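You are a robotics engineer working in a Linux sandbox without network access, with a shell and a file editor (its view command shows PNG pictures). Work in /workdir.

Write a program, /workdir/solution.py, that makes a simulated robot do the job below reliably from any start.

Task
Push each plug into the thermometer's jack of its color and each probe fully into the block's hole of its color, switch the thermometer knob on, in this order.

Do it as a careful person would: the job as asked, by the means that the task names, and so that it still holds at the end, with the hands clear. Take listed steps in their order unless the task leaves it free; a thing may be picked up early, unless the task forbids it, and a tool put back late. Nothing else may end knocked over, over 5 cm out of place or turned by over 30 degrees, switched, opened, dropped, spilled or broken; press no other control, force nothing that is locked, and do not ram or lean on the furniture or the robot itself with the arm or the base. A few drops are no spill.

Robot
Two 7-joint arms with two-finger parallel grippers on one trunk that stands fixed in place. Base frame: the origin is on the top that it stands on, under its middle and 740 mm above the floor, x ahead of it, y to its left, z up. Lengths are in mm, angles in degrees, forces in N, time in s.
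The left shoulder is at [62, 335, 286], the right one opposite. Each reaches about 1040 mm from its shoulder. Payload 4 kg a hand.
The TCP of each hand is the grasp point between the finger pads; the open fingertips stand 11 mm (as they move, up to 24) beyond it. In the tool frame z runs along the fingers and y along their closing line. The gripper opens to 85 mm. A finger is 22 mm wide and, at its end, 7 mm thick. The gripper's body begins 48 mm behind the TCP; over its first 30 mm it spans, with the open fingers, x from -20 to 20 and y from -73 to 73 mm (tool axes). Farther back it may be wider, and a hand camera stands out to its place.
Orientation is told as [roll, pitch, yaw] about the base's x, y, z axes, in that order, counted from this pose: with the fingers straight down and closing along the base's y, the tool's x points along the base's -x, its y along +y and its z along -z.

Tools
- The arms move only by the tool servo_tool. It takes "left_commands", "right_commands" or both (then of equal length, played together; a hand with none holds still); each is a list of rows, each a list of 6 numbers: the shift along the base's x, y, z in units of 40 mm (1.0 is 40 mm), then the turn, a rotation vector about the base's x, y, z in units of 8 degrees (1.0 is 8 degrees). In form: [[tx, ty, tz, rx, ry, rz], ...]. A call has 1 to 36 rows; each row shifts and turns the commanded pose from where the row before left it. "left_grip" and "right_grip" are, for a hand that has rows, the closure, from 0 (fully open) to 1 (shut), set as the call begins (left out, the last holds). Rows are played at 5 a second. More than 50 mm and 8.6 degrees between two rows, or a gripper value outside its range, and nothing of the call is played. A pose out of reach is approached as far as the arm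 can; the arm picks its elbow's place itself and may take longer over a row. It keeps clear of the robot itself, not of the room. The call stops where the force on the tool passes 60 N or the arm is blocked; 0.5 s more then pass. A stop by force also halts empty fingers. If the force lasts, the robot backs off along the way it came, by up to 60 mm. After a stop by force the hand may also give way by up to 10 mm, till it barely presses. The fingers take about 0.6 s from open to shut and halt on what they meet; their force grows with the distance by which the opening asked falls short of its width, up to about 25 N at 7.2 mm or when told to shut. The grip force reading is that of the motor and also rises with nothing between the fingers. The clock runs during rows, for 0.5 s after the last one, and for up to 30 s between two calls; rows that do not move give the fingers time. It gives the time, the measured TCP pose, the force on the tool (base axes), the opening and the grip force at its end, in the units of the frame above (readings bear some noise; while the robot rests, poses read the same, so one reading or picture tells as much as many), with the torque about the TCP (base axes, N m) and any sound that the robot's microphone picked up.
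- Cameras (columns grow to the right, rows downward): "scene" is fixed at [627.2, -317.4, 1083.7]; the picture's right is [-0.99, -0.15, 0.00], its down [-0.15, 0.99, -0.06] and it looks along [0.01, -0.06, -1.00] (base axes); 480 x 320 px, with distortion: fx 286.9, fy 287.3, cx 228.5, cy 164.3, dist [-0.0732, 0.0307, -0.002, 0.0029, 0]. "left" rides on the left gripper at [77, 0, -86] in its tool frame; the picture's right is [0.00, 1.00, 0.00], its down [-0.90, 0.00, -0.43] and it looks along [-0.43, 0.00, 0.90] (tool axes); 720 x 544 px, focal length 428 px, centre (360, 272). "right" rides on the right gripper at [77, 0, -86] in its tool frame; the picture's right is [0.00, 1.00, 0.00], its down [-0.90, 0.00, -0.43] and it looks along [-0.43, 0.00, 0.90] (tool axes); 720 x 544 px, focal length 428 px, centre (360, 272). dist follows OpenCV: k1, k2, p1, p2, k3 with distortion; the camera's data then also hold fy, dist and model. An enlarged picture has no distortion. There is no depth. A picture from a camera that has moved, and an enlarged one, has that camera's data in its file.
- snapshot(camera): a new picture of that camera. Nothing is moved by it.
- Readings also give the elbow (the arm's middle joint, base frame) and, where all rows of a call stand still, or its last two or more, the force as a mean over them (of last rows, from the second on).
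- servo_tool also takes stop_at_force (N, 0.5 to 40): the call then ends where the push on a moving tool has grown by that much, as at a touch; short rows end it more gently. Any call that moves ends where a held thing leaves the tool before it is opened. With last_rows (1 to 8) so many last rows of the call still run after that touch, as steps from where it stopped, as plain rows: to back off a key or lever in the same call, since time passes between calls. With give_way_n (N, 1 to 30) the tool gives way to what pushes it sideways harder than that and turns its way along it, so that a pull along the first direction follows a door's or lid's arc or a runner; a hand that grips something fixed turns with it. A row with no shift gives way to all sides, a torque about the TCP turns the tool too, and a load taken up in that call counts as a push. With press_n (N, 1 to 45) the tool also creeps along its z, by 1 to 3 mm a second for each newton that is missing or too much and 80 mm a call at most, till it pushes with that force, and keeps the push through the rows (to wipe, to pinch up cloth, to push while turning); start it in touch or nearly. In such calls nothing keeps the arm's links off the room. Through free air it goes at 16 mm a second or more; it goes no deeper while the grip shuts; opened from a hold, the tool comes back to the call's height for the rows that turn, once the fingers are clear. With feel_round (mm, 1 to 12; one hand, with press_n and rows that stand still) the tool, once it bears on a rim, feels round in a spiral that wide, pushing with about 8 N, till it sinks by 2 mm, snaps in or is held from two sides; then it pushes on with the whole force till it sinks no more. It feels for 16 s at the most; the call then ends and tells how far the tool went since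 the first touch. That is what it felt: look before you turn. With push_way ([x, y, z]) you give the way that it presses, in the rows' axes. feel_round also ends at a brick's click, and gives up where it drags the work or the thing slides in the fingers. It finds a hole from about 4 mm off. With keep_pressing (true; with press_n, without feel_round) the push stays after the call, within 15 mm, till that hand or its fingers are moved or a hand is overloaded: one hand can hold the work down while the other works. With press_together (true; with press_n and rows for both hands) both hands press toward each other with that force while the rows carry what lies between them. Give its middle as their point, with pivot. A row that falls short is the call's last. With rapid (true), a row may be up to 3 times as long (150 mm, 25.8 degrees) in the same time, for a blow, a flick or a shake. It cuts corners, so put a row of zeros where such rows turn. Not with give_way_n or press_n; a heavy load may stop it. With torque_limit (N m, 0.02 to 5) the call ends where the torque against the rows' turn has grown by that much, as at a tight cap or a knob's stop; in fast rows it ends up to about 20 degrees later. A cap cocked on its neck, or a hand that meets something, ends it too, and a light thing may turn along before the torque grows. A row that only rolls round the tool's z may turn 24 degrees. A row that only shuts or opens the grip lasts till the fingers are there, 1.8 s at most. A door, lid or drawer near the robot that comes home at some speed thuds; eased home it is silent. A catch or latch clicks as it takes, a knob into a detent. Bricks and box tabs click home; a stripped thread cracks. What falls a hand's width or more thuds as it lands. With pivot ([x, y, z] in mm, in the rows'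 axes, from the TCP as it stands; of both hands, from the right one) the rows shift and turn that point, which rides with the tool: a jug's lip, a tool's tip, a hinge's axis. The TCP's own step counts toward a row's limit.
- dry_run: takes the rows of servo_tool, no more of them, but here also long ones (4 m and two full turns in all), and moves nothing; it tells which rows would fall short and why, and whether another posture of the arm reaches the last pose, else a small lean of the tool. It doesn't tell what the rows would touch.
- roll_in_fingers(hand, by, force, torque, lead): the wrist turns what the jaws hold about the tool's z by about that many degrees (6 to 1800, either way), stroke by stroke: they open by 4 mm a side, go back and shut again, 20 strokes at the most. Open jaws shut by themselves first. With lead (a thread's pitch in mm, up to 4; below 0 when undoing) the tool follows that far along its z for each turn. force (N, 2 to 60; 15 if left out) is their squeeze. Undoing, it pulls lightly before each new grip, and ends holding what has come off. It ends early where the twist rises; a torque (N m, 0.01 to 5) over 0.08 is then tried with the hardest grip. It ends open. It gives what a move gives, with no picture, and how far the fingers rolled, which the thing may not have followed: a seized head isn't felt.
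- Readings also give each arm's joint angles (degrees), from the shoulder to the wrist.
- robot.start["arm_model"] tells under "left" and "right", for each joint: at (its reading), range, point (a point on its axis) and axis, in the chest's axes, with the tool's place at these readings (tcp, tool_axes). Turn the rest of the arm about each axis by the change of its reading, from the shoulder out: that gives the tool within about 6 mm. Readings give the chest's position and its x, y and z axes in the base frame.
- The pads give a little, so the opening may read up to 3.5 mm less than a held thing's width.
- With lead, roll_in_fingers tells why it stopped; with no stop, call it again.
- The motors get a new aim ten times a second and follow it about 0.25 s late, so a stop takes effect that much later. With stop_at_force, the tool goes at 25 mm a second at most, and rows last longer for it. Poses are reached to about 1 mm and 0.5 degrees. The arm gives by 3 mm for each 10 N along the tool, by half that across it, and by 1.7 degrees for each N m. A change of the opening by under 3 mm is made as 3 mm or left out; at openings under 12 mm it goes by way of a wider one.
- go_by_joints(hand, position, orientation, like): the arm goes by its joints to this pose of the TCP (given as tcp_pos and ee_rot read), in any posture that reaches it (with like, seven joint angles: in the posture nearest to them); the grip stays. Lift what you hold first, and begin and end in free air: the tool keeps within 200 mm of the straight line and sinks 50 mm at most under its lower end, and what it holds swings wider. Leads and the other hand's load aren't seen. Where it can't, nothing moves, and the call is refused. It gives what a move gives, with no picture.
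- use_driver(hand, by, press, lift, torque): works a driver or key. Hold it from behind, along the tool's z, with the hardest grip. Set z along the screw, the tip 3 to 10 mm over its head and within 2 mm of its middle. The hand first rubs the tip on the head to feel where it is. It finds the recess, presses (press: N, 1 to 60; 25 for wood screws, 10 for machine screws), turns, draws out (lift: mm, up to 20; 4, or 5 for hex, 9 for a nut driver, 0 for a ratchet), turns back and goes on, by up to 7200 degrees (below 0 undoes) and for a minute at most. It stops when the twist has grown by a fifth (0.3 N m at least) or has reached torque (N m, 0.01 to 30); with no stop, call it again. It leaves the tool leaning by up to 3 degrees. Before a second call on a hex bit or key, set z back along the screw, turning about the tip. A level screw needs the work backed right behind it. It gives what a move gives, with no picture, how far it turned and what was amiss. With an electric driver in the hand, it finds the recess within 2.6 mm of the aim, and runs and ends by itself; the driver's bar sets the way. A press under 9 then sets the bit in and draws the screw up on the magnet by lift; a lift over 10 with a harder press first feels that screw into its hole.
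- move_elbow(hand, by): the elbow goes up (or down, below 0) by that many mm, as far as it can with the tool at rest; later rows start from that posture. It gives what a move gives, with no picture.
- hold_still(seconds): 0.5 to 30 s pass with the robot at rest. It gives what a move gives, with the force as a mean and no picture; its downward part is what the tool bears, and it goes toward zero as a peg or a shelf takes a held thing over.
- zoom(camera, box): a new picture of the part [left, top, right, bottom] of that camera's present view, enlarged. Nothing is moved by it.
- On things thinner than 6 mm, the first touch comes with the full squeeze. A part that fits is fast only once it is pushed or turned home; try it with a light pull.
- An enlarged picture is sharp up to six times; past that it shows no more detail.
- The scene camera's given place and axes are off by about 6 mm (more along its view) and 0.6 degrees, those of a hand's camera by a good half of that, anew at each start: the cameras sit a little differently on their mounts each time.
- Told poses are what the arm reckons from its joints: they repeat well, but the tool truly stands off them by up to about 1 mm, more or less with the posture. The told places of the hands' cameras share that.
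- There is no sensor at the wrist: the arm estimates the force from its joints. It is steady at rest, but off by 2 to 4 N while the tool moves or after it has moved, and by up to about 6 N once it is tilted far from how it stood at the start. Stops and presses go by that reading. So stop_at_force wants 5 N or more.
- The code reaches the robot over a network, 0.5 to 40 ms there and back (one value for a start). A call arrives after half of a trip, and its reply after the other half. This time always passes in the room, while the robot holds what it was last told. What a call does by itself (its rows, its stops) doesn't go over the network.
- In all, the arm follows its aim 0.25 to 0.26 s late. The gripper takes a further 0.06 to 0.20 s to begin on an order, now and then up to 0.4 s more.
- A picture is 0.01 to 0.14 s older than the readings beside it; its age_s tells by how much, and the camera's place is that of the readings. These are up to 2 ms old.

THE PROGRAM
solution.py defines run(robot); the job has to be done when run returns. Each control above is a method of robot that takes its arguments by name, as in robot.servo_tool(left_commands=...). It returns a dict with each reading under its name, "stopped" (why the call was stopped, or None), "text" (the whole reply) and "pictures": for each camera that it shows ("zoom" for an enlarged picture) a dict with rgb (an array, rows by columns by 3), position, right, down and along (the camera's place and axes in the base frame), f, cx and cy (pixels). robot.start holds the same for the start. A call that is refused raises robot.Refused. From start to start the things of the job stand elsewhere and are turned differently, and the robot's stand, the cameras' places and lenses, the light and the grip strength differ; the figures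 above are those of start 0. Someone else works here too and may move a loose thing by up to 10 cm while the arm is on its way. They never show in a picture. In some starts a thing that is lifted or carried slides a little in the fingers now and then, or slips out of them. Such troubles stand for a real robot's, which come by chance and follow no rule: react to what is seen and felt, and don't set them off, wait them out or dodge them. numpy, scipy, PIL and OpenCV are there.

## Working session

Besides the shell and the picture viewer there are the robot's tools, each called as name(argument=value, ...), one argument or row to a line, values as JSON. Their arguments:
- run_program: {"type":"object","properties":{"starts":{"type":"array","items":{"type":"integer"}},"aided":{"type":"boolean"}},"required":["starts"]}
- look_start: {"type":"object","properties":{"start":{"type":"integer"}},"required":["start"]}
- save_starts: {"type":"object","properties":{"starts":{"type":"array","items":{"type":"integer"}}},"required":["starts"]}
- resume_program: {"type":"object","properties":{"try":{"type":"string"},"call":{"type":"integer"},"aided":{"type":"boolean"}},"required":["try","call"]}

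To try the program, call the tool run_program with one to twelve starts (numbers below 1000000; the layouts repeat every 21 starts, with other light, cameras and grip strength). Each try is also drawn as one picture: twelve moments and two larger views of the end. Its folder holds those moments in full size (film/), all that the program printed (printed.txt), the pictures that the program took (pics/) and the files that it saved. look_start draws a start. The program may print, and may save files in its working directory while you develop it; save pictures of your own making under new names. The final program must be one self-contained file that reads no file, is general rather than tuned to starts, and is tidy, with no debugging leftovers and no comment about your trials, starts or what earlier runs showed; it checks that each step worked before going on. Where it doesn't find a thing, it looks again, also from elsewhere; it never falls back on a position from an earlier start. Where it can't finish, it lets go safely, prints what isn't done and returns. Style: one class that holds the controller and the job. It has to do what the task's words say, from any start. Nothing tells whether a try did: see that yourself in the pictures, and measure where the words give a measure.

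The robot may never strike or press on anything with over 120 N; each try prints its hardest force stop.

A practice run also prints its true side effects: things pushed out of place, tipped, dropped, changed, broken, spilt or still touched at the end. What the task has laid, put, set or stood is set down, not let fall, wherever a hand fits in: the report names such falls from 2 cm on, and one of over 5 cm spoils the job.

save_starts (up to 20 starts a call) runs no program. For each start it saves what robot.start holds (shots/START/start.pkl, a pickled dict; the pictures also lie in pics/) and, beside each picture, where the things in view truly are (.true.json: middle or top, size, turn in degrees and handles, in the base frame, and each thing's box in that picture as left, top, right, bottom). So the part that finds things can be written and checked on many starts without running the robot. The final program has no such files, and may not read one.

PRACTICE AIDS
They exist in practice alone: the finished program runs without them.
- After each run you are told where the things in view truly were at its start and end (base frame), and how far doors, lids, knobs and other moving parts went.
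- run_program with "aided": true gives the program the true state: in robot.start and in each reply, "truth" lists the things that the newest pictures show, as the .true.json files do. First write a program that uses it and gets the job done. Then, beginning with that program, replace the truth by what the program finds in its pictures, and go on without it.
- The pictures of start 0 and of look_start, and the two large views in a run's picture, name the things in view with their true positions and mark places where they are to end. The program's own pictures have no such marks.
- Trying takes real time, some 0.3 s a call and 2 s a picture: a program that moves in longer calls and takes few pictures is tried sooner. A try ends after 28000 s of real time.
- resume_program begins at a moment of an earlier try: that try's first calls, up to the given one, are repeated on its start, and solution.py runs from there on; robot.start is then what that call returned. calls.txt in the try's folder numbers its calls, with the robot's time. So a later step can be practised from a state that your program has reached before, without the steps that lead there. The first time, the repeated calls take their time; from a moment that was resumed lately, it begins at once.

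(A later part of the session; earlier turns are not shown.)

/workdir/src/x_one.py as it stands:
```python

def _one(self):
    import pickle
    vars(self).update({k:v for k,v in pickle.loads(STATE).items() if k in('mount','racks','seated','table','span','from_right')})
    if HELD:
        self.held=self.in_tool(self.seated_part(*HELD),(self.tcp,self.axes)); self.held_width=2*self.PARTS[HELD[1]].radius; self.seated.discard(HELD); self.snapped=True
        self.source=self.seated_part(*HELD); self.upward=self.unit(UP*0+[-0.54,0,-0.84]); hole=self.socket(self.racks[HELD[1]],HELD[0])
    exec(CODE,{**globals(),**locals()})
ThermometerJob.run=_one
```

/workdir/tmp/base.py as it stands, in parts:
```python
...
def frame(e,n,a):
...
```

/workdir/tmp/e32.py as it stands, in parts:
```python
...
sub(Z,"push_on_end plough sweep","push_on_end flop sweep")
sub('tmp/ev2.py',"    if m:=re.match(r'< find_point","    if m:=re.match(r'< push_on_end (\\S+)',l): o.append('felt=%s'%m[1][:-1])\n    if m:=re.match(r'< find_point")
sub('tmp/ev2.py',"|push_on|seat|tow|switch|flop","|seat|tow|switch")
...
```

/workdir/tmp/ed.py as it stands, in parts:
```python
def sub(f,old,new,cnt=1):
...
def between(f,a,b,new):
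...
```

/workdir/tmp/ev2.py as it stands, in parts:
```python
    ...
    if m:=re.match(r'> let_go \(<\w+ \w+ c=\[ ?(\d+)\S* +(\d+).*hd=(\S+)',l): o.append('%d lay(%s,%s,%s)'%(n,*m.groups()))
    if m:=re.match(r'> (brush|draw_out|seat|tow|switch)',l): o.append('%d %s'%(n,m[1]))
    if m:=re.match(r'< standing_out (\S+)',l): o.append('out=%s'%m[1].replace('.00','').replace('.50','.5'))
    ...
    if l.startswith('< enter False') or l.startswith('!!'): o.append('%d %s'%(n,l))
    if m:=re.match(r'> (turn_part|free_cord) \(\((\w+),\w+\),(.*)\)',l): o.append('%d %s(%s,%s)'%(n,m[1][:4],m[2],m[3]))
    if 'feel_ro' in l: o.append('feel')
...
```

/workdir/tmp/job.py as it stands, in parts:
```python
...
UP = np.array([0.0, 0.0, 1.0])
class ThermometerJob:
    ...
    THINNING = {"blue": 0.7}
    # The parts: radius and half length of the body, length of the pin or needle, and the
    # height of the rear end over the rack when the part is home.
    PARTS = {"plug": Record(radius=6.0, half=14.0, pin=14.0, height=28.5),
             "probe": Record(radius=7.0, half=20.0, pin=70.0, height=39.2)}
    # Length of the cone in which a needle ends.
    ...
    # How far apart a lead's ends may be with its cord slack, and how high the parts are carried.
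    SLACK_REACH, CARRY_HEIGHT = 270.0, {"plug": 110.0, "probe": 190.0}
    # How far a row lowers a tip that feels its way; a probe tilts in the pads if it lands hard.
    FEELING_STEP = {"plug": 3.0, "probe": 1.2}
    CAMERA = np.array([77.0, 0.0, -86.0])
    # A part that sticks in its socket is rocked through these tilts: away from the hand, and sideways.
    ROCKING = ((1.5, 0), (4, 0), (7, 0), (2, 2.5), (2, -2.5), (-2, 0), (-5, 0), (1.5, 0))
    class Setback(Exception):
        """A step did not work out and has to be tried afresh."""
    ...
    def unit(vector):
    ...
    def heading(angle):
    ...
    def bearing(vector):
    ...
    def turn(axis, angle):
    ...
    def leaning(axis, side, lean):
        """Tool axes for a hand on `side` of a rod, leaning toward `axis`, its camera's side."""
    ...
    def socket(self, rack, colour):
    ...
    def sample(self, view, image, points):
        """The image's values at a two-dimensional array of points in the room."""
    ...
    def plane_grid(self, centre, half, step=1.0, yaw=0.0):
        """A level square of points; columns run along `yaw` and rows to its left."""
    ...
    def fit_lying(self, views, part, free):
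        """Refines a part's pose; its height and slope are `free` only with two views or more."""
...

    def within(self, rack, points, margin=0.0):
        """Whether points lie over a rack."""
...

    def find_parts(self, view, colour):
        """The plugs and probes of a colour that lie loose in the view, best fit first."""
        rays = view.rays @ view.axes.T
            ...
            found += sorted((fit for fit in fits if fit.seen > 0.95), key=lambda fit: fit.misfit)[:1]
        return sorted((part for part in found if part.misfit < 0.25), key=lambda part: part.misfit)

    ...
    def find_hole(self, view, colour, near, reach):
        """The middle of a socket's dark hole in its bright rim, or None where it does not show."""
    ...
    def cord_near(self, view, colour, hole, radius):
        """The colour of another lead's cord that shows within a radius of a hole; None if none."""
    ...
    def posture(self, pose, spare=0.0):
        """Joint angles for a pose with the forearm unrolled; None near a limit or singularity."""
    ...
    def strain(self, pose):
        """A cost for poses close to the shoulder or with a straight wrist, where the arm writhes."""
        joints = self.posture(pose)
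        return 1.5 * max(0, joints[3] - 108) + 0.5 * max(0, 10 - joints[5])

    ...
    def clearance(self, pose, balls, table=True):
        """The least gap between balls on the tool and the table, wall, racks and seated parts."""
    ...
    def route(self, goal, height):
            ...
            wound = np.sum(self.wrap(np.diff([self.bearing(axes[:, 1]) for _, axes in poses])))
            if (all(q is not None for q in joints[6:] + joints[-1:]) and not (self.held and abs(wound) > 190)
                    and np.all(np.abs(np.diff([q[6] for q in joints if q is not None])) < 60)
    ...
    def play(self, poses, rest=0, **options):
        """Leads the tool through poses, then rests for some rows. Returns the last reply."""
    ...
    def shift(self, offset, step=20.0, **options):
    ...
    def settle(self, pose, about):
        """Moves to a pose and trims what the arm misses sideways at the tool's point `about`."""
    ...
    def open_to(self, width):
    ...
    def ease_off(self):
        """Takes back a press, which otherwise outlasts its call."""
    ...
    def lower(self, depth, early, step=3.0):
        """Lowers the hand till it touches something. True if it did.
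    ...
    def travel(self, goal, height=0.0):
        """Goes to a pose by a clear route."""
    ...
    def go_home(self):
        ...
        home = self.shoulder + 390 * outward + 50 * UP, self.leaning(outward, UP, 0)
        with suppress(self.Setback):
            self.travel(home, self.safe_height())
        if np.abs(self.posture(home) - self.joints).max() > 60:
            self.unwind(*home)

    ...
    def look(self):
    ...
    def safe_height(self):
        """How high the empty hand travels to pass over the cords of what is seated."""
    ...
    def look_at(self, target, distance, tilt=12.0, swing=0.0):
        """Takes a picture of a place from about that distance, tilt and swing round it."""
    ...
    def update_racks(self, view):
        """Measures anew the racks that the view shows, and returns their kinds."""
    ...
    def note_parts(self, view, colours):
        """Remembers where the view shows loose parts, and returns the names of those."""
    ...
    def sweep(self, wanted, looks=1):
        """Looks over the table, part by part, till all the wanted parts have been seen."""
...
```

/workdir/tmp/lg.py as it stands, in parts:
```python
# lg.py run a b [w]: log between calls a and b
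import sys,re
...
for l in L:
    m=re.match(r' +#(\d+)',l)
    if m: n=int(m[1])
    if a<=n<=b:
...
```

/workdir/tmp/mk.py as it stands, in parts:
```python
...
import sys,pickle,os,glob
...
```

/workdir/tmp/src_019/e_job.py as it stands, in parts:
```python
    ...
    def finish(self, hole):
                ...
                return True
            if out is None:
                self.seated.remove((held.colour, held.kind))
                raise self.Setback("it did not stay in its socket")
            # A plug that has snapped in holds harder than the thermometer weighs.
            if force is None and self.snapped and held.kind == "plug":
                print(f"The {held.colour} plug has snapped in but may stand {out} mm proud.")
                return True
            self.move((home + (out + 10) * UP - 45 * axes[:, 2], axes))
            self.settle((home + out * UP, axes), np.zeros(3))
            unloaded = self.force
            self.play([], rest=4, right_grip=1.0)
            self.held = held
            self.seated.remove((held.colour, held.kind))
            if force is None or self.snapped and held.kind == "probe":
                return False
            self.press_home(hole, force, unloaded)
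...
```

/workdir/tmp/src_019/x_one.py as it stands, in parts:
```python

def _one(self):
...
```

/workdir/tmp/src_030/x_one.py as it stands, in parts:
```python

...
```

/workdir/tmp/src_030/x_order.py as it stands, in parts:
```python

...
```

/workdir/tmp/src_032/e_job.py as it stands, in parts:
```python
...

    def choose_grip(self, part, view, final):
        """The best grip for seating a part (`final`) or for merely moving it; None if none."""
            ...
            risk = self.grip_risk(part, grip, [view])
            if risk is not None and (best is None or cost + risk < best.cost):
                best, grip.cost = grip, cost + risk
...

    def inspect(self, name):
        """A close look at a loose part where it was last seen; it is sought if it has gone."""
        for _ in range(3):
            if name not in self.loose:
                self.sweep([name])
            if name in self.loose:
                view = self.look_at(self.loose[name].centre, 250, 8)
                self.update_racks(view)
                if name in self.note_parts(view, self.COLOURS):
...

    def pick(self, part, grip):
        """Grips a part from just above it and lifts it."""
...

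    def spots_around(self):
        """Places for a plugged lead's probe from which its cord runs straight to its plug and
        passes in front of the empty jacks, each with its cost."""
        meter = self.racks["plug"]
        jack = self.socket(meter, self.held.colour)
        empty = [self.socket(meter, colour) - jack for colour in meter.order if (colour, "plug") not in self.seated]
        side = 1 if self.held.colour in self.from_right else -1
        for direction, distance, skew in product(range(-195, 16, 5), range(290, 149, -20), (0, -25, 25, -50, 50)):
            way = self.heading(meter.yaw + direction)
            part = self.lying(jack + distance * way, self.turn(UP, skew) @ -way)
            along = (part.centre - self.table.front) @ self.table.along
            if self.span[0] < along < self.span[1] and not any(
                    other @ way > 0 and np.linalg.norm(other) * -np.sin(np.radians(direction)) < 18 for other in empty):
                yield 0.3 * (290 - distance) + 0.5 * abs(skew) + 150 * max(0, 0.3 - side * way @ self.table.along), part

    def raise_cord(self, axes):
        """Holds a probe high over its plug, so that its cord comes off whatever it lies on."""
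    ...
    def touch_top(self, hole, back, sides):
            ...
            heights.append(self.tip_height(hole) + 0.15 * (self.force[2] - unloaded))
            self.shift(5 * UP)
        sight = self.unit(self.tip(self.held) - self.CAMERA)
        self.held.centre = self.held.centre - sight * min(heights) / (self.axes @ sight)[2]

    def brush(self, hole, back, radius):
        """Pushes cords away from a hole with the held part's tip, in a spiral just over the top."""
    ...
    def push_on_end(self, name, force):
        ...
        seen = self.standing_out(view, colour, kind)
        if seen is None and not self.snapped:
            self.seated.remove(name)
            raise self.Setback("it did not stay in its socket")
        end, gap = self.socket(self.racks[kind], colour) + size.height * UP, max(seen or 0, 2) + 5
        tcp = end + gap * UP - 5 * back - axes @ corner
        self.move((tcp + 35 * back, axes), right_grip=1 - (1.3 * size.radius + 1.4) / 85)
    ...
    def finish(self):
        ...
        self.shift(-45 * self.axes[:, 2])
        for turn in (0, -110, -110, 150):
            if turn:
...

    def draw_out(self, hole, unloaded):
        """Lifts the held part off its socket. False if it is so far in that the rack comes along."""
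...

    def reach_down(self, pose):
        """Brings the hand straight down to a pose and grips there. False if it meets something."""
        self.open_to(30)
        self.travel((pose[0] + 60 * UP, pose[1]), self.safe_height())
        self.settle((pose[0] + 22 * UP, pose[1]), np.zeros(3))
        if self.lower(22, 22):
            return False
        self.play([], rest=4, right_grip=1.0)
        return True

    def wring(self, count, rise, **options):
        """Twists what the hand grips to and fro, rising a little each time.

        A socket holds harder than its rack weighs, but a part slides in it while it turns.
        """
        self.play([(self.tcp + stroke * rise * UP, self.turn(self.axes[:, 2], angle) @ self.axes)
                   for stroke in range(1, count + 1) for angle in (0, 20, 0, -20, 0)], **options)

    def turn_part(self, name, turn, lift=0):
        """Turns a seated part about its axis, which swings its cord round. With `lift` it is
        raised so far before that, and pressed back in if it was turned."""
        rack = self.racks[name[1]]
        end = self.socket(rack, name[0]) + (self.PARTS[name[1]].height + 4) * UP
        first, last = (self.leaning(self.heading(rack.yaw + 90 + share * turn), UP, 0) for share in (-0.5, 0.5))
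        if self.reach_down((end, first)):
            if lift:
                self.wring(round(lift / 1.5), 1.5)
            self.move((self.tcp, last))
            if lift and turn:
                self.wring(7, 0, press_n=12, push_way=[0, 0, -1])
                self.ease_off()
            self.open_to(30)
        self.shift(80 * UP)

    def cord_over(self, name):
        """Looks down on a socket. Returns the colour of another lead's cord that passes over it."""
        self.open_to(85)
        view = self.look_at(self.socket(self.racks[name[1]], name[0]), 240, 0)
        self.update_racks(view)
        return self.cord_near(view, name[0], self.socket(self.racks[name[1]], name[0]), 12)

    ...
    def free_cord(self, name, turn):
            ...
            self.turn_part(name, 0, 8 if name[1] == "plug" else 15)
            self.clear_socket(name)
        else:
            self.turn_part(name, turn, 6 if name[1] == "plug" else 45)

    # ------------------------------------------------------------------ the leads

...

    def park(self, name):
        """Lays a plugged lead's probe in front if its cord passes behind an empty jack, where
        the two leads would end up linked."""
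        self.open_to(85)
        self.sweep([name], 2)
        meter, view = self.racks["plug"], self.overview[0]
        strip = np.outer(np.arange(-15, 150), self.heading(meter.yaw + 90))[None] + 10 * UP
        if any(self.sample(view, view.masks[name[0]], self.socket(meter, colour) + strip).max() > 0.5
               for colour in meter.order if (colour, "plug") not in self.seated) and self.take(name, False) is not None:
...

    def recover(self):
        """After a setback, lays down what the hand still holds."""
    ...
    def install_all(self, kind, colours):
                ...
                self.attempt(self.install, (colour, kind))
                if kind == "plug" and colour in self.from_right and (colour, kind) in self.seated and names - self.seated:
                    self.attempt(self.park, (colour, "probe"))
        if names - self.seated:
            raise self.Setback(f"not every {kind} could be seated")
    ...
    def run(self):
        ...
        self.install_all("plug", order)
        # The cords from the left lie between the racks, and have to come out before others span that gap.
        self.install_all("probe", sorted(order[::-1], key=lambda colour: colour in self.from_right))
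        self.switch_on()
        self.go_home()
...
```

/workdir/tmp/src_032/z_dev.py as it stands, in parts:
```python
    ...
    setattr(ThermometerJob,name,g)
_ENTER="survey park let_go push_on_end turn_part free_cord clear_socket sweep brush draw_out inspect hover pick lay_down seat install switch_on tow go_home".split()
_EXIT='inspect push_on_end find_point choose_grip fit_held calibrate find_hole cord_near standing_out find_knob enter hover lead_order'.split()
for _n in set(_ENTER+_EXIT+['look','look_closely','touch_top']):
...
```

```bash
cd /workdir && export PYTHONPATH=$PYTHONPATH:tmp && cat > tmp/e36.py <<'E'
from ed import *
# ---- constants
sub(H,'''    # The parts: radius and half length of the body, length of the pin or needle, and the
    # height of the rear end over the rack when the part is home.
    PARTS = {"plug": Record(radius=6.0, half=14.0, pin=14.0, height=28.5),
             "probe": Record(radius=7.0, half=20.0, pin=70.0, height=39.2)}''',
'''    # The parts: radius and half length of the body, length of the pin or needle, and the
    # height of the rear end over the rack when the part is home, as seen and as felt.
    PARTS = {"plug": Record(radius=6.0, half=14.0, pin=14.0, height=28.5, felt=27.3),
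             "probe": Record(radius=7.0, half=20.0, pin=70.0, height=39.2, felt=39.2)}''')
sub(H,'''    CAMERA = np.array([77.0, 0.0, -86.0])
''','''    # The hand camera and the middle of the pads, in the tool frame.
    CAMERA, PADS = np.array([77.0, 0.0, -86.0]), np.array([0.0, 0.0, 14.0])
''')
sub(H,'270.0, {"plug"','255.0, {"plug"')
# ---- routes
sub(D,'abs(wound) > 190','abs(wound) > 240')
sub(D,'''        """A cost for poses close to the shoulder or with a straight wrist, where the arm writhes."""
        joints = self.posture(pose)
        return 1.5 * max(0, joints[3] - 108) + 0.5 * max(0, 10 - joints[5])''',
'''        """A cost for poses close to the shoulder, or with the wrist straight or rolled far."""
        joints = self.posture(pose)
        return 1.5 * max(0, joints[3] - 108) + 0.5 * max(0, 10 - joints[5]) + max(0, -100 - joints[6])''')
# ---- perception
sub(C,'''    def find_parts(self, view, colour):
        """The plugs and probes of a colour that lie loose in the view, best fit first."""''',
'''    def find_parts(self, view, colour, limit=0.25):
        """The plugs and probes of a colour that lie loose in the view and fit within a limit,
        best fit first."""''')
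sub(C,'part.misfit < 0.25), key','part.misfit < limit), key')
sub(C,'''    def within(self, rack''','''    def fit_anyhow(self, views, part):
        """A part fitted to several views: lying as given, or else raised and sloping."""
        flat, guesses = self.fit_lying(views, part, False), [part]
        if flat.misfit > 0.3:
            ray = (views[0].origin - part.centre) / (views[0].origin - part.centre)[2]
            guesses += [Record(colour=part.colour, kind=part.kind, centre=part.centre + rise * ray,
                               axis=self.unit(self.heading(self.bearing(part.axis)) + slope * UP))
                        for rise, slope in product((-15, 0, 15, 30, 50, 70, 90), (-0.6, 0, 0.6))]
        size = self.PARTS[part.kind]
        raised = [fit for fit in (self.fit_lying(views, guess, True) for guess in guesses)
                  if fit.centre[2] > size.radius + size.half * abs(fit.axis[2]) - 2 and fit.misfit < flat.misfit - 0.04]
        return min([flat] + raised, key=lambda fit: fit.misfit)

    def within(self, rack''')
between(J,'    def inspect(self','    def pick(self','''    def examine(self, part, view):
        """Fits a part that is raised or partly hidden, with two more looks. None if it is not there."""
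        views = [view] + [self.look_at(part.centre, 250, 22, swing) for swing in (-50, 50)]
        flipped = Record(**{**vars(part), "axis": -part.axis})
        found = min((self.fit_anyhow(views, guess) for guess in (part, flipped)), key=lambda fit: fit.misfit)
        return found if found.missing < 0.3 else None

    def inspect(self, name):
        """A close look at a loose part where it was last seen; it is sought if it has gone."""
        for _ in range(2):
            if name not in self.loose:
                self.sweep([name])
            if name in self.loose:
                view = self.look_at(self.loose[name].centre, 250, 8)
                self.update_racks(view)
                if name in self.note_parts(view, self.COLOURS):
                    return self.loose[name], view
                del self.loose[name]
        self.sweep([name], 3)
        doubtful = [(part.misfit, index, part) for index, view in enumerate(self.overview)
                    for part in self.find_parts(view, name[0], 1.5) if part.kind == name[1]]
        for _, index, guess in sorted(doubtful, key=lambda entry: entry[0])[:3]:
            part = self.examine(guess, self.overview[index])
            if part:
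                self.loose[name] = part
                return part, self.look_at(part.centre, 250, 8)
        raise self.Setback("it is not to be seen")

    def hover(self, part, view, grip):
        """Goes over a part and checks its place from there. Returns the part as it then appears."""
        self.open_to(max(grip.opening, 45))
        self.travel((grip.pose[0] + 55 * UP, grip.pose[1]), self.safe_height())
        found = self.fit_anyhow([view, self.look()], part)
        if found.missing > 0.45:
            raise self.Setback("it no longer lies where it was seen")
        return found

''')
sub(J,'''        for _ in range(3):
            final = for_seating and self.choose_grip(part, view, True)
            grip = final or self.choose_grip(part, view, False)
            if grip is None:
                return None
''','''        for chance in range(3):
            final = for_seating and self.choose_grip(part, view, True)
            grip = final or self.choose_grip(part, view, False)
            if grip is None:
                part = not chance and self.examine(part, view)
                if part:
                    continue
                return None
''')
# ---- swing of a part in a twisted grip
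sub(J,'''    def choose_grip(self''','''    def swings_free(self, part, grip):
        """Whether a part keeps off the racks as the closing fingers of a twisted grip turn it."""
        size = self.PARTS[part.kind]
        line = part.centre + np.outer(np.linspace(-size.half - size.pin, size.half + 14, 12), part.axis)
        balls = np.c_[line - grip.spot, np.full(12, 5.0)]
        gaps = [self.clearance((grip.spot, self.turn(UP, share * (grip.twist - grip.square))), balls, False)
                for share in (0, 0.5, 1)]
        return min(gaps) > min(gaps[0], 0) - 4

    def choose_grip(self''')
sub(J,'if risk is not None and (best is None or cost + risk < best.cost):','if risk is not None and (best is None or cost + risk < best.cost) and self.swings_free(part, grip):')
# ---- parking
between(J,'    def spots_around(self','    def raise_cord','''    def spots_around(self):
        """Places for a plugged lead's probe, on its own side, from which its cord runs straight
        to its plug; each with its cost."""
        meter = self.racks["plug"]
        jack = self.socket(meter, self.held.colour)
        side = 1 if self.held.colour in self.from_right else -1
        for direction, distance, skew in product(range(-195, 16, 5), range(250, 129, -20), (0, -25, 25, -50, 50)):
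            way = self.heading(meter.yaw + direction)
            part = self.lying(jack + distance * way, self.turn(UP, skew) @ -way)
            if self.span[0] < (part.centre - self.table.front) @ self.table.along < self.span[1]:
                yield (0.2 * abs(220 - distance) + 0.5 * abs(skew) + 150 * max(0, 0.3 - side * way @ self.table.along)
                       + 150 * max(0, 0.35 + way @ self.table.inward)), part

''')
between(J,'    def park(self','    def recover','''    def park(self, name):
        """Lays a plugged lead's probe in front, which takes its cord out from between the racks."""
        self.open_to(85)
        self.sweep([name], 2)
        if self.take(name, False) is not None:
            self.lay_down()

''')
sub(J,'''                if kind == "plug" and colour in self.from_right and (colour, kind) in self.seated and names - self.seated:
                    self.attempt(self.park, (colour, "probe"))
''','')
between(J,'        # The cords from the left lie','        self.switch_on()','''        # Cords come off in the reverse order of their laying, or they end up linked. Those from the
        # left lie lowest between the racks, and have to come out before any other spans that gap.
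        left, right = ([colour for colour in order if (colour in self.from_right) == side] for side in (False, True))
        for colour in reversed(right):
            self.attempt(self.park, (colour, "probe"))
        self.install_all("probe", left[::-1] + right)
''')
# ---- end push
sub(J,'''        if seen is None and not self.snapped:
            self.seated.remove(name)
            raise self.Setback("it did not stay in its socket")
        end, gap = self.socket(self.racks[kind], colour) + size.height * UP, max(seen or 0, 2) + 5
''','''        if seen is None:
            pose = self.tcp, self.axes
            if self.find_hole(self.look_down_on(name), colour, self.socket(self.racks[kind], colour), 3) is not None:
                self.seated.remove(name)
                raise self.Setback("it did not stay in its socket")
            self.open_to(2 * size.radius + 13)
            self.travel((pose[0] + self.socket(self.racks[kind], colour) + size.height * UP - end, pose[1]), pose[0][2] + 40)
        end, gap = self.socket(self.racks[kind], colour) + size.felt * UP, max(seen or 0, 2) + 6
''')
sub(J,'''        self.shift(5 * UP)
        self.open_to(2 * size.radius + 13)
        self.shift(-45 * self.axes[:, 2] + 10 * UP)
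        return out
''','''        if out is None:
            self.open_to(2 * size.radius + 5)
        self.shift(5 * UP)
        self.shift(-45 * self.axes[:, 2] + 10 * UP)
        self.open_to(2 * size.radius + 13)
        return out

    def comes_home(self, name, force):
        """Pushes a part that stands in its socket, harder each time. True once it is fully in."""
        for force in (force, 25, 40):
            out = self.push_on_end(name, force)
            if out is not None and out < 1.4:
                return True
        return False
''')
between(J,'        for turn in (0, -110, -110, 150):','    def draw_out','''        if not self.comes_home(name, 10 if self.snapped else 20):
            self.free_cord(name)

''')
between(J,'    def reach_down(self','    # ------------------------------------------------------------------ the leads','''    def reach_down(self, pose):
        """Brings the hand straight down to a pose and grips there. False if it meets something."""
        self.open_to(30)
        self.travel((pose[0] + 60 * UP, pose[1]), self.safe_height())
        self.settle((pose[0] + 22 * UP, pose[1]), self.PADS)
        if self.lower(22, 22):
            return False
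        self.play([], rest=4, right_grip=1.0)
        return True

    def swivel(self, angles, rise=0.0, **options):
        """Turns what the pads grip about the vertical, through these angles, and lifts it by `rise`."""
        pivot = self.tcp + self.axes @ self.PADS
        turned = [self.turn(UP, angle) @ self.axes for angle in angles]
        self.play([(pivot + height * UP - axes @ self.PADS, axes)
                   for height, axes in zip(np.linspace(0, rise, len(turned)), turned)], **options)

    def turn_part(self, name, turn, lift=0):
        """Turns a seated part about its axis, which swings its cord round. With `lift` it is
        raised so far before that, and pressed back in if it was turned.

        A socket holds harder than its rack weighs, but a part slides in it while it is twisted
        to and fro. The hand stands as upright as its reach allows.
        """
        rack, twists = self.racks[name[1]], [0, 8, 16, 24, 16, 8, 0, -8, -16, -24, -16, -8]
        spot = self.socket(rack, name[0]) + (self.PARTS[name[1]].height - 10) * UP
        ends = np.array([-1, 1]) * (abs(turn) / 2 + (24 if lift else 0))
        for lean, middle in product((90, 80, 70, 60), (0, -25, -50)):
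            limits = [self.leaning(UP, self.heading(rack.yaw - 90 + middle + end), lean) for end in ends]
            if all(self.posture((spot + height * UP - axes @ self.PADS, axes), 4) is not None
                   for axes in limits for height in (0, 60)):
                break
        axes = self.leaning(UP, self.heading(rack.yaw - 90 + middle - turn / 2), lean)
        if self.reach_down((spot - axes @ self.PADS, axes)):
            if lift:
                self.swivel(round(lift / 1.5) * twists + [0], lift)
            if turn:
                self.swivel(np.linspace(0, turn, 16))
            if lift and turn:
                self.swivel(6 * twists + [0], press_n=12, push_way=[0, 0, -1])
                self.ease_off()
            self.open_to(30)
        self.shift(-70 * self.axes[:, 2])

    def look_down_on(self, name):
        self.open_to(85)
        view = self.look_at(self.socket(self.racks[name[1]], name[0]), 240, 0)
        self.update_racks(view)
        return view

    def cord_over(self, name, view):
        """The colour of another lead's cord that passes over a socket; None if there is none."""
        return self.cord_near(view, name[0], self.socket(self.racks[name[1]], name[0]), 12)

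    def clear_socket(self, name):
        """Turns aside the seated parts whose cords arch over a socket."""
        colour, kind = name
        order = self.racks[kind].order
        for _ in range(2):
            other = any(kind in part for part in self.seated) and self.cord_over(name, self.look_down_on(name))
            if (other, kind) not in self.seated:
                return
            self.turn_part((other, kind), -80 if kind == "plug" or order.index(other) < order.index(colour) else 80)

    def free_cord(self, name):
        """Raises a part off a cord that it pinches, swings that cord away and pushes it home.

        Its own cord is first swung forward on the side where it arches, and then the other way.
        """
        colour, kind = name
        view, rack = self.look_down_on(name), self.racks[kind]
        if self.cord_over(name, view):
            self.turn_part(name, 0, 8 if kind == "plug" else 15)
            self.clear_socket(name)
            if self.comes_home(name, 20):
                return
        grid = self.plane_grid(self.socket(rack, colour) + (self.PARTS[kind].height + 30) * UP, 28, 1, rack.yaw)
        arch = self.sample(view, view.masks[colour], grid)
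        side = 1 if arch[:, :18].sum() > arch[:, -18:].sum() else -1
        for strokes in (1, -2, 3, -4):
            for left in range(abs(strokes))[::-1]:
                self.turn_part(name, 100 * side * np.sign(strokes), 0 if left else 6 if kind == "plug" else 45)
            if self.comes_home(name, 20):
                return
        self.proud.add(name)

''')
sub(J,'''        self.clear_socket(name)
        self.open_to(85)
        self.sweep([name])''','''        with suppress(self.Setback):
            self.clear_socket(name)
        self.open_to(85)
        self.sweep([name])''')
sub(Z,'"survey park','"survey examine park')
sub(Z,"'inspect push_on_end","'inspect examine push_on_end")
sub('tmp/ev2.py',r"(turn_part|free_cord) \(\((\w+),\w+\),(.*)\)",r"(turn_part|free_cord) \(\((\w+),\w+\),?(.*)\)")
sub('tmp/ev2.py','(brush|draw_out','(examine|brush|draw_out')
E
python3 tmp/e36.py && ./build.sh x_order.py && grep -n 'def lead_order' -A14 src/e_job.py | tail -4; grep -n '"> free_cord\|free_cord' runs/032_start6/log.txt | head -3; grep -n -E '^ *(56[0-9]|570)\b' runs/032_start6/calls.txt | cut -c1-100
```

```text
1639 ../solution.py
655-
656-    # ------------------------------------------------------------------ the knob
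657-
658-    def find_knob(self):
875:> free_cord ((red,probe),-110)
941:> free_cord ((red,probe),-110)
1001:> free_cord ((red,probe),150)
560:560 973.5 s servo_tool
561:561 974.8 s servo_tool
562:562 974.9 s snapshot
563:563 976.3 s servo_tool
564:564 977.4 s servo_tool
565:565 978.9 s servo_tool
566:566 981.9 s servo_tool
567:567 983.6 s servo_tool
568:568 984.3 s servo_tool
569:569 985.7 s servo_tool
570:570 986.8 s servo_tool
```

```bash
cd /workdir && export PYTHONPATH=$PYTHONPATH:tmp && python3 tmp/mk.py 032_start6 570 None "self.snapped=True; self.free_cord(('red','probe')); self.turn_part(('purple','probe'),-100,45); self.comes_home(('purple','probe'),10); self.look_at(self.table_point(0,230),330,10)"
```

```text
state 562
```

resume_program(
  try="032_start6",
  call=570,
  aided=true,
)

```text
start 6: the program ran to its end; ended at 1334 s after 125 calls; force stops 0; side effects: none; picture: runs/034_start6/film.png
truly, at the start (base frame, mm): red lead middle [888.0, -435.0, 2.0]; red plug middle [831.0, -548.0, 6.0], turned -36.0 degrees; red probe middle [776.0, -549.0, 7.0], turned -36.0 degrees; yellow lead middle [835.0, -404.0, 2.0]; yellow plug middle [763.0, -508.0, 6.0], turned -44.0 degrees; yellow probe middle [708.0, -503.0, 7.0], turned -44.0 degrees; green lead middle [524.0, -55.0, 2.0]; green plug middle [493.0, -177.0, 6.0], turned -24.0 degrees; green probe middle [440.0, -191.0, 7.0], turned -24.0 degrees; blue lead middle [1023.0, -480.0, 4.0]; blue plug middle [966.0, -588.0, 6.0], turned -64.0 degrees; blue probe middle [916.0, -565.0, 7.0], turned -64.0 degrees; purple lead middle [583.0, -184.0, 2.0]; purple plug middle [509.0, -289.0, 6.0], turned -51.0 degrees; purple probe middle [456.0, -278.0, 7.0], turned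 -51.0 degrees; thermometer knob middle [659.0, -458.0, 43.0], turned to 0.0 degrees (shut 0.0, open 90.0)
truly, at the end (base frame, mm): red lead middle [623.0, -252.0, 99.0]; red plug middle [542.0, -253.0, 46.0], turned -34.0 degrees; red probe middle [609.0, -245.0, 73.0], turned -117.0 degrees; yellow lead middle [648.0, -392.0, 51.0]; yellow plug middle [562.0, -290.0, 46.0], turned -89.0 degrees; yellow probe middle [646.0, -576.0, 7.0], turned -152.0 degrees; green lead middle [685.0, -277.0, 86.0]; green plug middle [582.0, -327.0, 46.0], turned -66.0 degrees; green probe middle [673.0, -299.0, 70.0], turned -84.0 degrees; blue lead middle [709.0, -328.0, 98.0]; blue plug middle [601.0, -364.0, 46.0], turned -78.0 degrees; blue probe middle [705.0, -326.0, 70.0], turned -91.0 degrees; purple lead middle [667.0, -329.0, 94.0]; purple plug middle [621.0, -401.0, 46.0], turned -105.0 degrees; purple probe middle [736.0, -354.0, 70.0], turned -126.0 degrees; thermometer knob middle [572.0, -420.0, 43.0], turned to 0.0 degrees (shut 0.0, open 90.0)
truly, parts that move: thermometer knob turns from 0 (shut) to 90 (open) degrees: 0 at the start, 0 to 0 on the way, 0 at the end
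real 698 s
```

```bash
cd /workdir; export PYTHONPATH=$PYTHONPATH:tmp && python3 tmp/ev2.py 034_start6; python3 tmp/lg.py 034_start6 1 32 130; python3 tmp/lg.py 034_start6 88 125 110 | grep -E 'press|snap|>|STOP|pop'; python3 tmp/pv.py 034_start6 1 2 3 25 40 125 crop=100,100,620,480
```

```text
034_start6 0 free(red,) 3 turn(red,-100,45) out=5 felt=2.4 out=0 felt=2.2 out=3 felt=2.2 56 turn(red,100,0) 65 turn(red,100,45) out=3.5 felt=0.1 85 turn(purple,-100,45) out=None felt=0.2
 #1 3 grip=0.0 [617.3 215.5 156. ] F [ 3.2 -1.1 -1.8] w 85.1 
 #2 14 [607.1 225.2 217.8] F [ 0. 0. -0.7] w 85.1 
 #3 snapshot
< cord_near None
> turn_part ((red,probe),-100,45)
 #4 3 grip=0.65 [607. 225.1 217.4] F [ 0.1 0. -0.6] w 30.0 
 #5 11 [605.8 276.5 182.5] F [ 0.8 0.5 -1. ] w 30.0 
 #6 3 [605.8 277.3 145.4] F [ 0.6 -0.6 -0.6] w 30.0 
 #7 8 stop_at=6 [606. 277. 123.5] F [-0.3 -0.3 0.2] w 30.0 
 #8 4 grip=1.0 [605.7 276.8 123.5] F [-0.3 -1.2 0.3] w 13.7 
 #9 36 [605.7 277. 126.4] F [ 1.1 0.7 -2.2] w 13.7 
 #10 36 [605.4 277.3 129.9] F [-0.8 -1. -1.9] w 13.7 
 #11 36 [605.8 276.8 133.3] F [-0.9 -0.6 -2.3] w 13.7 
 #12 36 [605.5 277.1 137.2] F [ 0.7 1. -2.5] w 13.7 
 #13 36 [605.4 277.5 140.5] F [ 0.2 0.8 -3.4] w 13.7 
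 #14 36 [605.2 277. 144.3] F [ 0.4 0.4 -3.4] w 13.7 
 #15 36 [605.6 277.2 147.9] F [ 0.9 -1.1 -3. ] w 13.7 
 #16 36 [605.5 277.1 151.5] F [-0.6 0.1 -2.3] w 13.7 
 #17 36 [605.8 277.3 155.1] F [ 0.5 0.2 -0.9] w 13.7 
 #18 36 [605.5 277.3 158.9] F [-0.4 0.5 -1.3] w 13.7 
 #19 1 [605.4 277.3 158.9] F [ 0.1 0.6 -0.4] w 13.7 
 #20 16 [605.4 277.5 158.9] F [-1.7 0. -0.7] w 13.7 
 #21 36 press_n=12 [604.8 277.7 123. ] F [-3.7 -3.5 11.2] w 13.7 
 #22 36 press_n=12 [604.9 277.6 122.7] F [-4.2 -2.1 11.1] w 13.7 
 #23 1 press_n=12 [604.9 277.6 122.7] F [-4.2 -3.6 10.3] w 13.7 
 #24 6 press_n=4 [604.9 277.6 122.7] F [-3.3 -2.1 5.1] w 13.7 
 #25 3 grip=0.65 [604.8 277.5 122.9] F [-1. 0.2 -0.8] w 30.0 
 #26 4 [606.1 277.5 190.3] F [ 0.6 -0.9 0.2] w 30.0 
> push_on_end ((red,probe),20)
 #27 16 [614.5 217.1 156. ] F [ 3.2 -0.8 -1.8] w 30.0 
 #28 snapshot
< standing_out 5.00
 #29 1 grip=0.88 [614.3 225.6 144.9] F [ 2.1 -1.1 -0.5] w 9.9 
 #30 3 [608.2 260.7 145.4] F [ 3. -2.6 -1.7] w 9.9 
 #31 7 stop_at=6 [607.8 261.3 137.1] F [ 3.4 -1.8 -0.1] w 9.9 STOP: touch 
 #32 12 press_n=20 [607.9 261.3 135.5] F [ 1.3 -1.5 17.4] w 9.9 
 #103 36 press_n=12 [776.2 275.3 123.6] F [ 0.1 -3.2 13. ] w 13.3 
 #104 36 press_n=12 [776.2 275.4 123.6] F [ 1.3 -3. 12.4] w 13.3 
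 #105 1 press_n=12 [775.9 276.1 123.4] F [ 1.2 -1.9 12.8] w 13.3 
 #106 6 press_n=4 [775.8 276.1 123.4] F [ 3. -0.6 5.5] w 13.3 
> push_on_end ((purple,probe),10)
 #110 snapshot
 #113 snapshot
 #118 6 stop_at=6 [772. 255.8 134.5] F [ 2.4 -1.7 -0.3] w 10.3 STOP: touch 
 #119 12 press_n=10 [772.3 255.7 134. ] F [ 2.2 -1.5 9. ] w 9.9 
 #120 6 press_n=4 [772.3 255.8 134.3] F [ 2.6 -1.2 5.5] w 10.3 
 #125 snapshot
```

View /workdir/tmp/a.png

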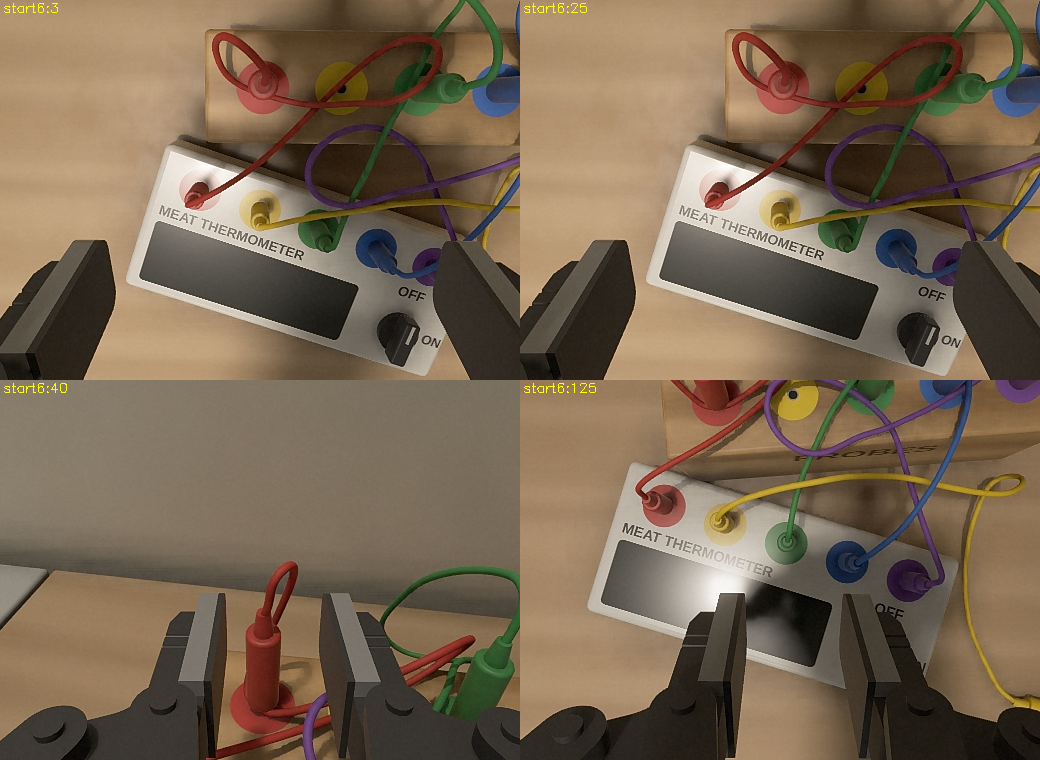

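```bash
cd /workdir && wc -l src/*.py && cat build.sh && cat src/a_head.py src/a2_init.py
```

```text
   16 src/a2_init.py
   46 src/a_head.py
   41 src/b_geom.py
  416 src/c_see.py
  335 src/d_move.py
  712 src/e_job.py
    9 src/x_one.py
    5 src/x_order.py
   68 src/z_dev.py
 1648 total
#!/bin/bash
cd /workdir/src
cat a_head.py a2_init.py b_geom.py c_see.py d_move.py e_job.py > ../tmp/job.py
if [ "$1" = final ]; then cp ../tmp/job.py ../solution.py; else cat ../tmp/job.py z_dev.py $1 > ../solution.py; fi
python3 -m py_compile ../solution.py && wc -l ../solution.py
"""Plugs five leads into a thermometer, stands their probes in a block and switches it on.

The right arm does the work and finds everything with its hand camera. A plug or probe (a
"part") is gripped from above with the hand leaning toward its cord, so that it can be stood
upright with the hand clear of the work. A part that lies out of reach for that grip is first
fetched and laid down in front of the thermometer. Lengths are in mm and angles in degrees.
"""
from contextlib import suppress
from itertools import product
from types import SimpleNamespace as Record

import cv2
import numpy as np
from scipy.optimize import least_squares
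from scipy.spatial.transform import Rotation

UP = np.array([0.0, 0.0, 1.0])


class ThermometerJob:
    # Each colour's hue, its tolerance and its vividness, in log-chroma.
    COLOURS = {"red": (8, 26, 0.62), "yellow": (265, 32, 0.42), "green": (200, 36, 0.50),
               "blue": (132, 28, 0.40), "purple": (70, 32, 0.50)}
    # Blurred against wood, these colours pass through grey and lose so many pixels at an edge.
    THINNING = {"blue": 0.7}
    # The parts: radius and half length of the body, length of the pin or needle, and the
    # height of the rear end over the rack when the part is home, as seen and as felt.
    PARTS = {"plug": Record(radius=6.0, half=14.0, pin=14.0, height=28.5, felt=27.3),
             "probe": Record(radius=7.0, half=20.0, pin=70.0, height=39.2, felt=39.2)}
    # Length of the cone in which a needle ends.
    POINT = 5.0
    # Thermometer and block: height, and reach in front of and behind the row of sockets.
    RACKS = {"plug": Record(top=34.0, front=84.0, back=20.0),
             "probe": Record(top=80.0, front=30.0, back=30.0)}
    RACK_HALF, SOCKET_STEP, DISC_RADIUS = 115.0, 42.0, 14.0
    KNOB_PLACE, KNOB_TOP = (78.0, -52.0), 53.0
    TABLE_DEPTH = 425.0
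    # How far apart a lead's ends may be with its cord slack, and how high the parts are carried.
    SLACK_REACH, CARRY_HEIGHT = 255.0, {"plug": 110.0, "probe": 190.0}
    # How far a row lowers a tip that feels its way; a probe tilts in the pads if it lands hard.
    FEELING_STEP = {"plug": 3.0, "probe": 1.2}
    # The hand camera and the middle of the pads, in the tool frame.
    CAMERA, PADS = np.array([77.0, 0.0, -86.0]), np.array([0.0, 0.0, 14.0])
    # A part that sticks in its socket is rocked through these tilts: away from the hand, and sideways.
    ROCKING = ((1.5, 0), (4, 0), (7, 0), (2, 2.5), (2, -2.5), (-2, 0), (-5, 0), (1.5, 0))

    class Setback(Exception):
        """A step did not work out and has to be tried afresh."""

    def __init__(self, robot):
        self.robot = robot
        model = robot.start["arm_model"]["right"]
        joints = np.array(model["point"] + [model["tcp"]]) + robot.start["chest position"]
        self.shoulder = np.array([*joints[0, :2], joints[1, 2]])
        self.upper, self.fore, self.hand = np.linalg.norm(np.diff(joints[1::2], axis=0), axis=1)
        self.mount = np.zeros(6)
        self.table, self.span, self.overview = None, None, []
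        self.held, self.held_width, self.source, self.upward, self.snapped = None, 0.0, None, None, False
        self.racks, self.loose, self.missed = {}, {}, []
        self.seated, self.proud, self.from_right = set(), set(), set()
        self.read(robot.start)
```

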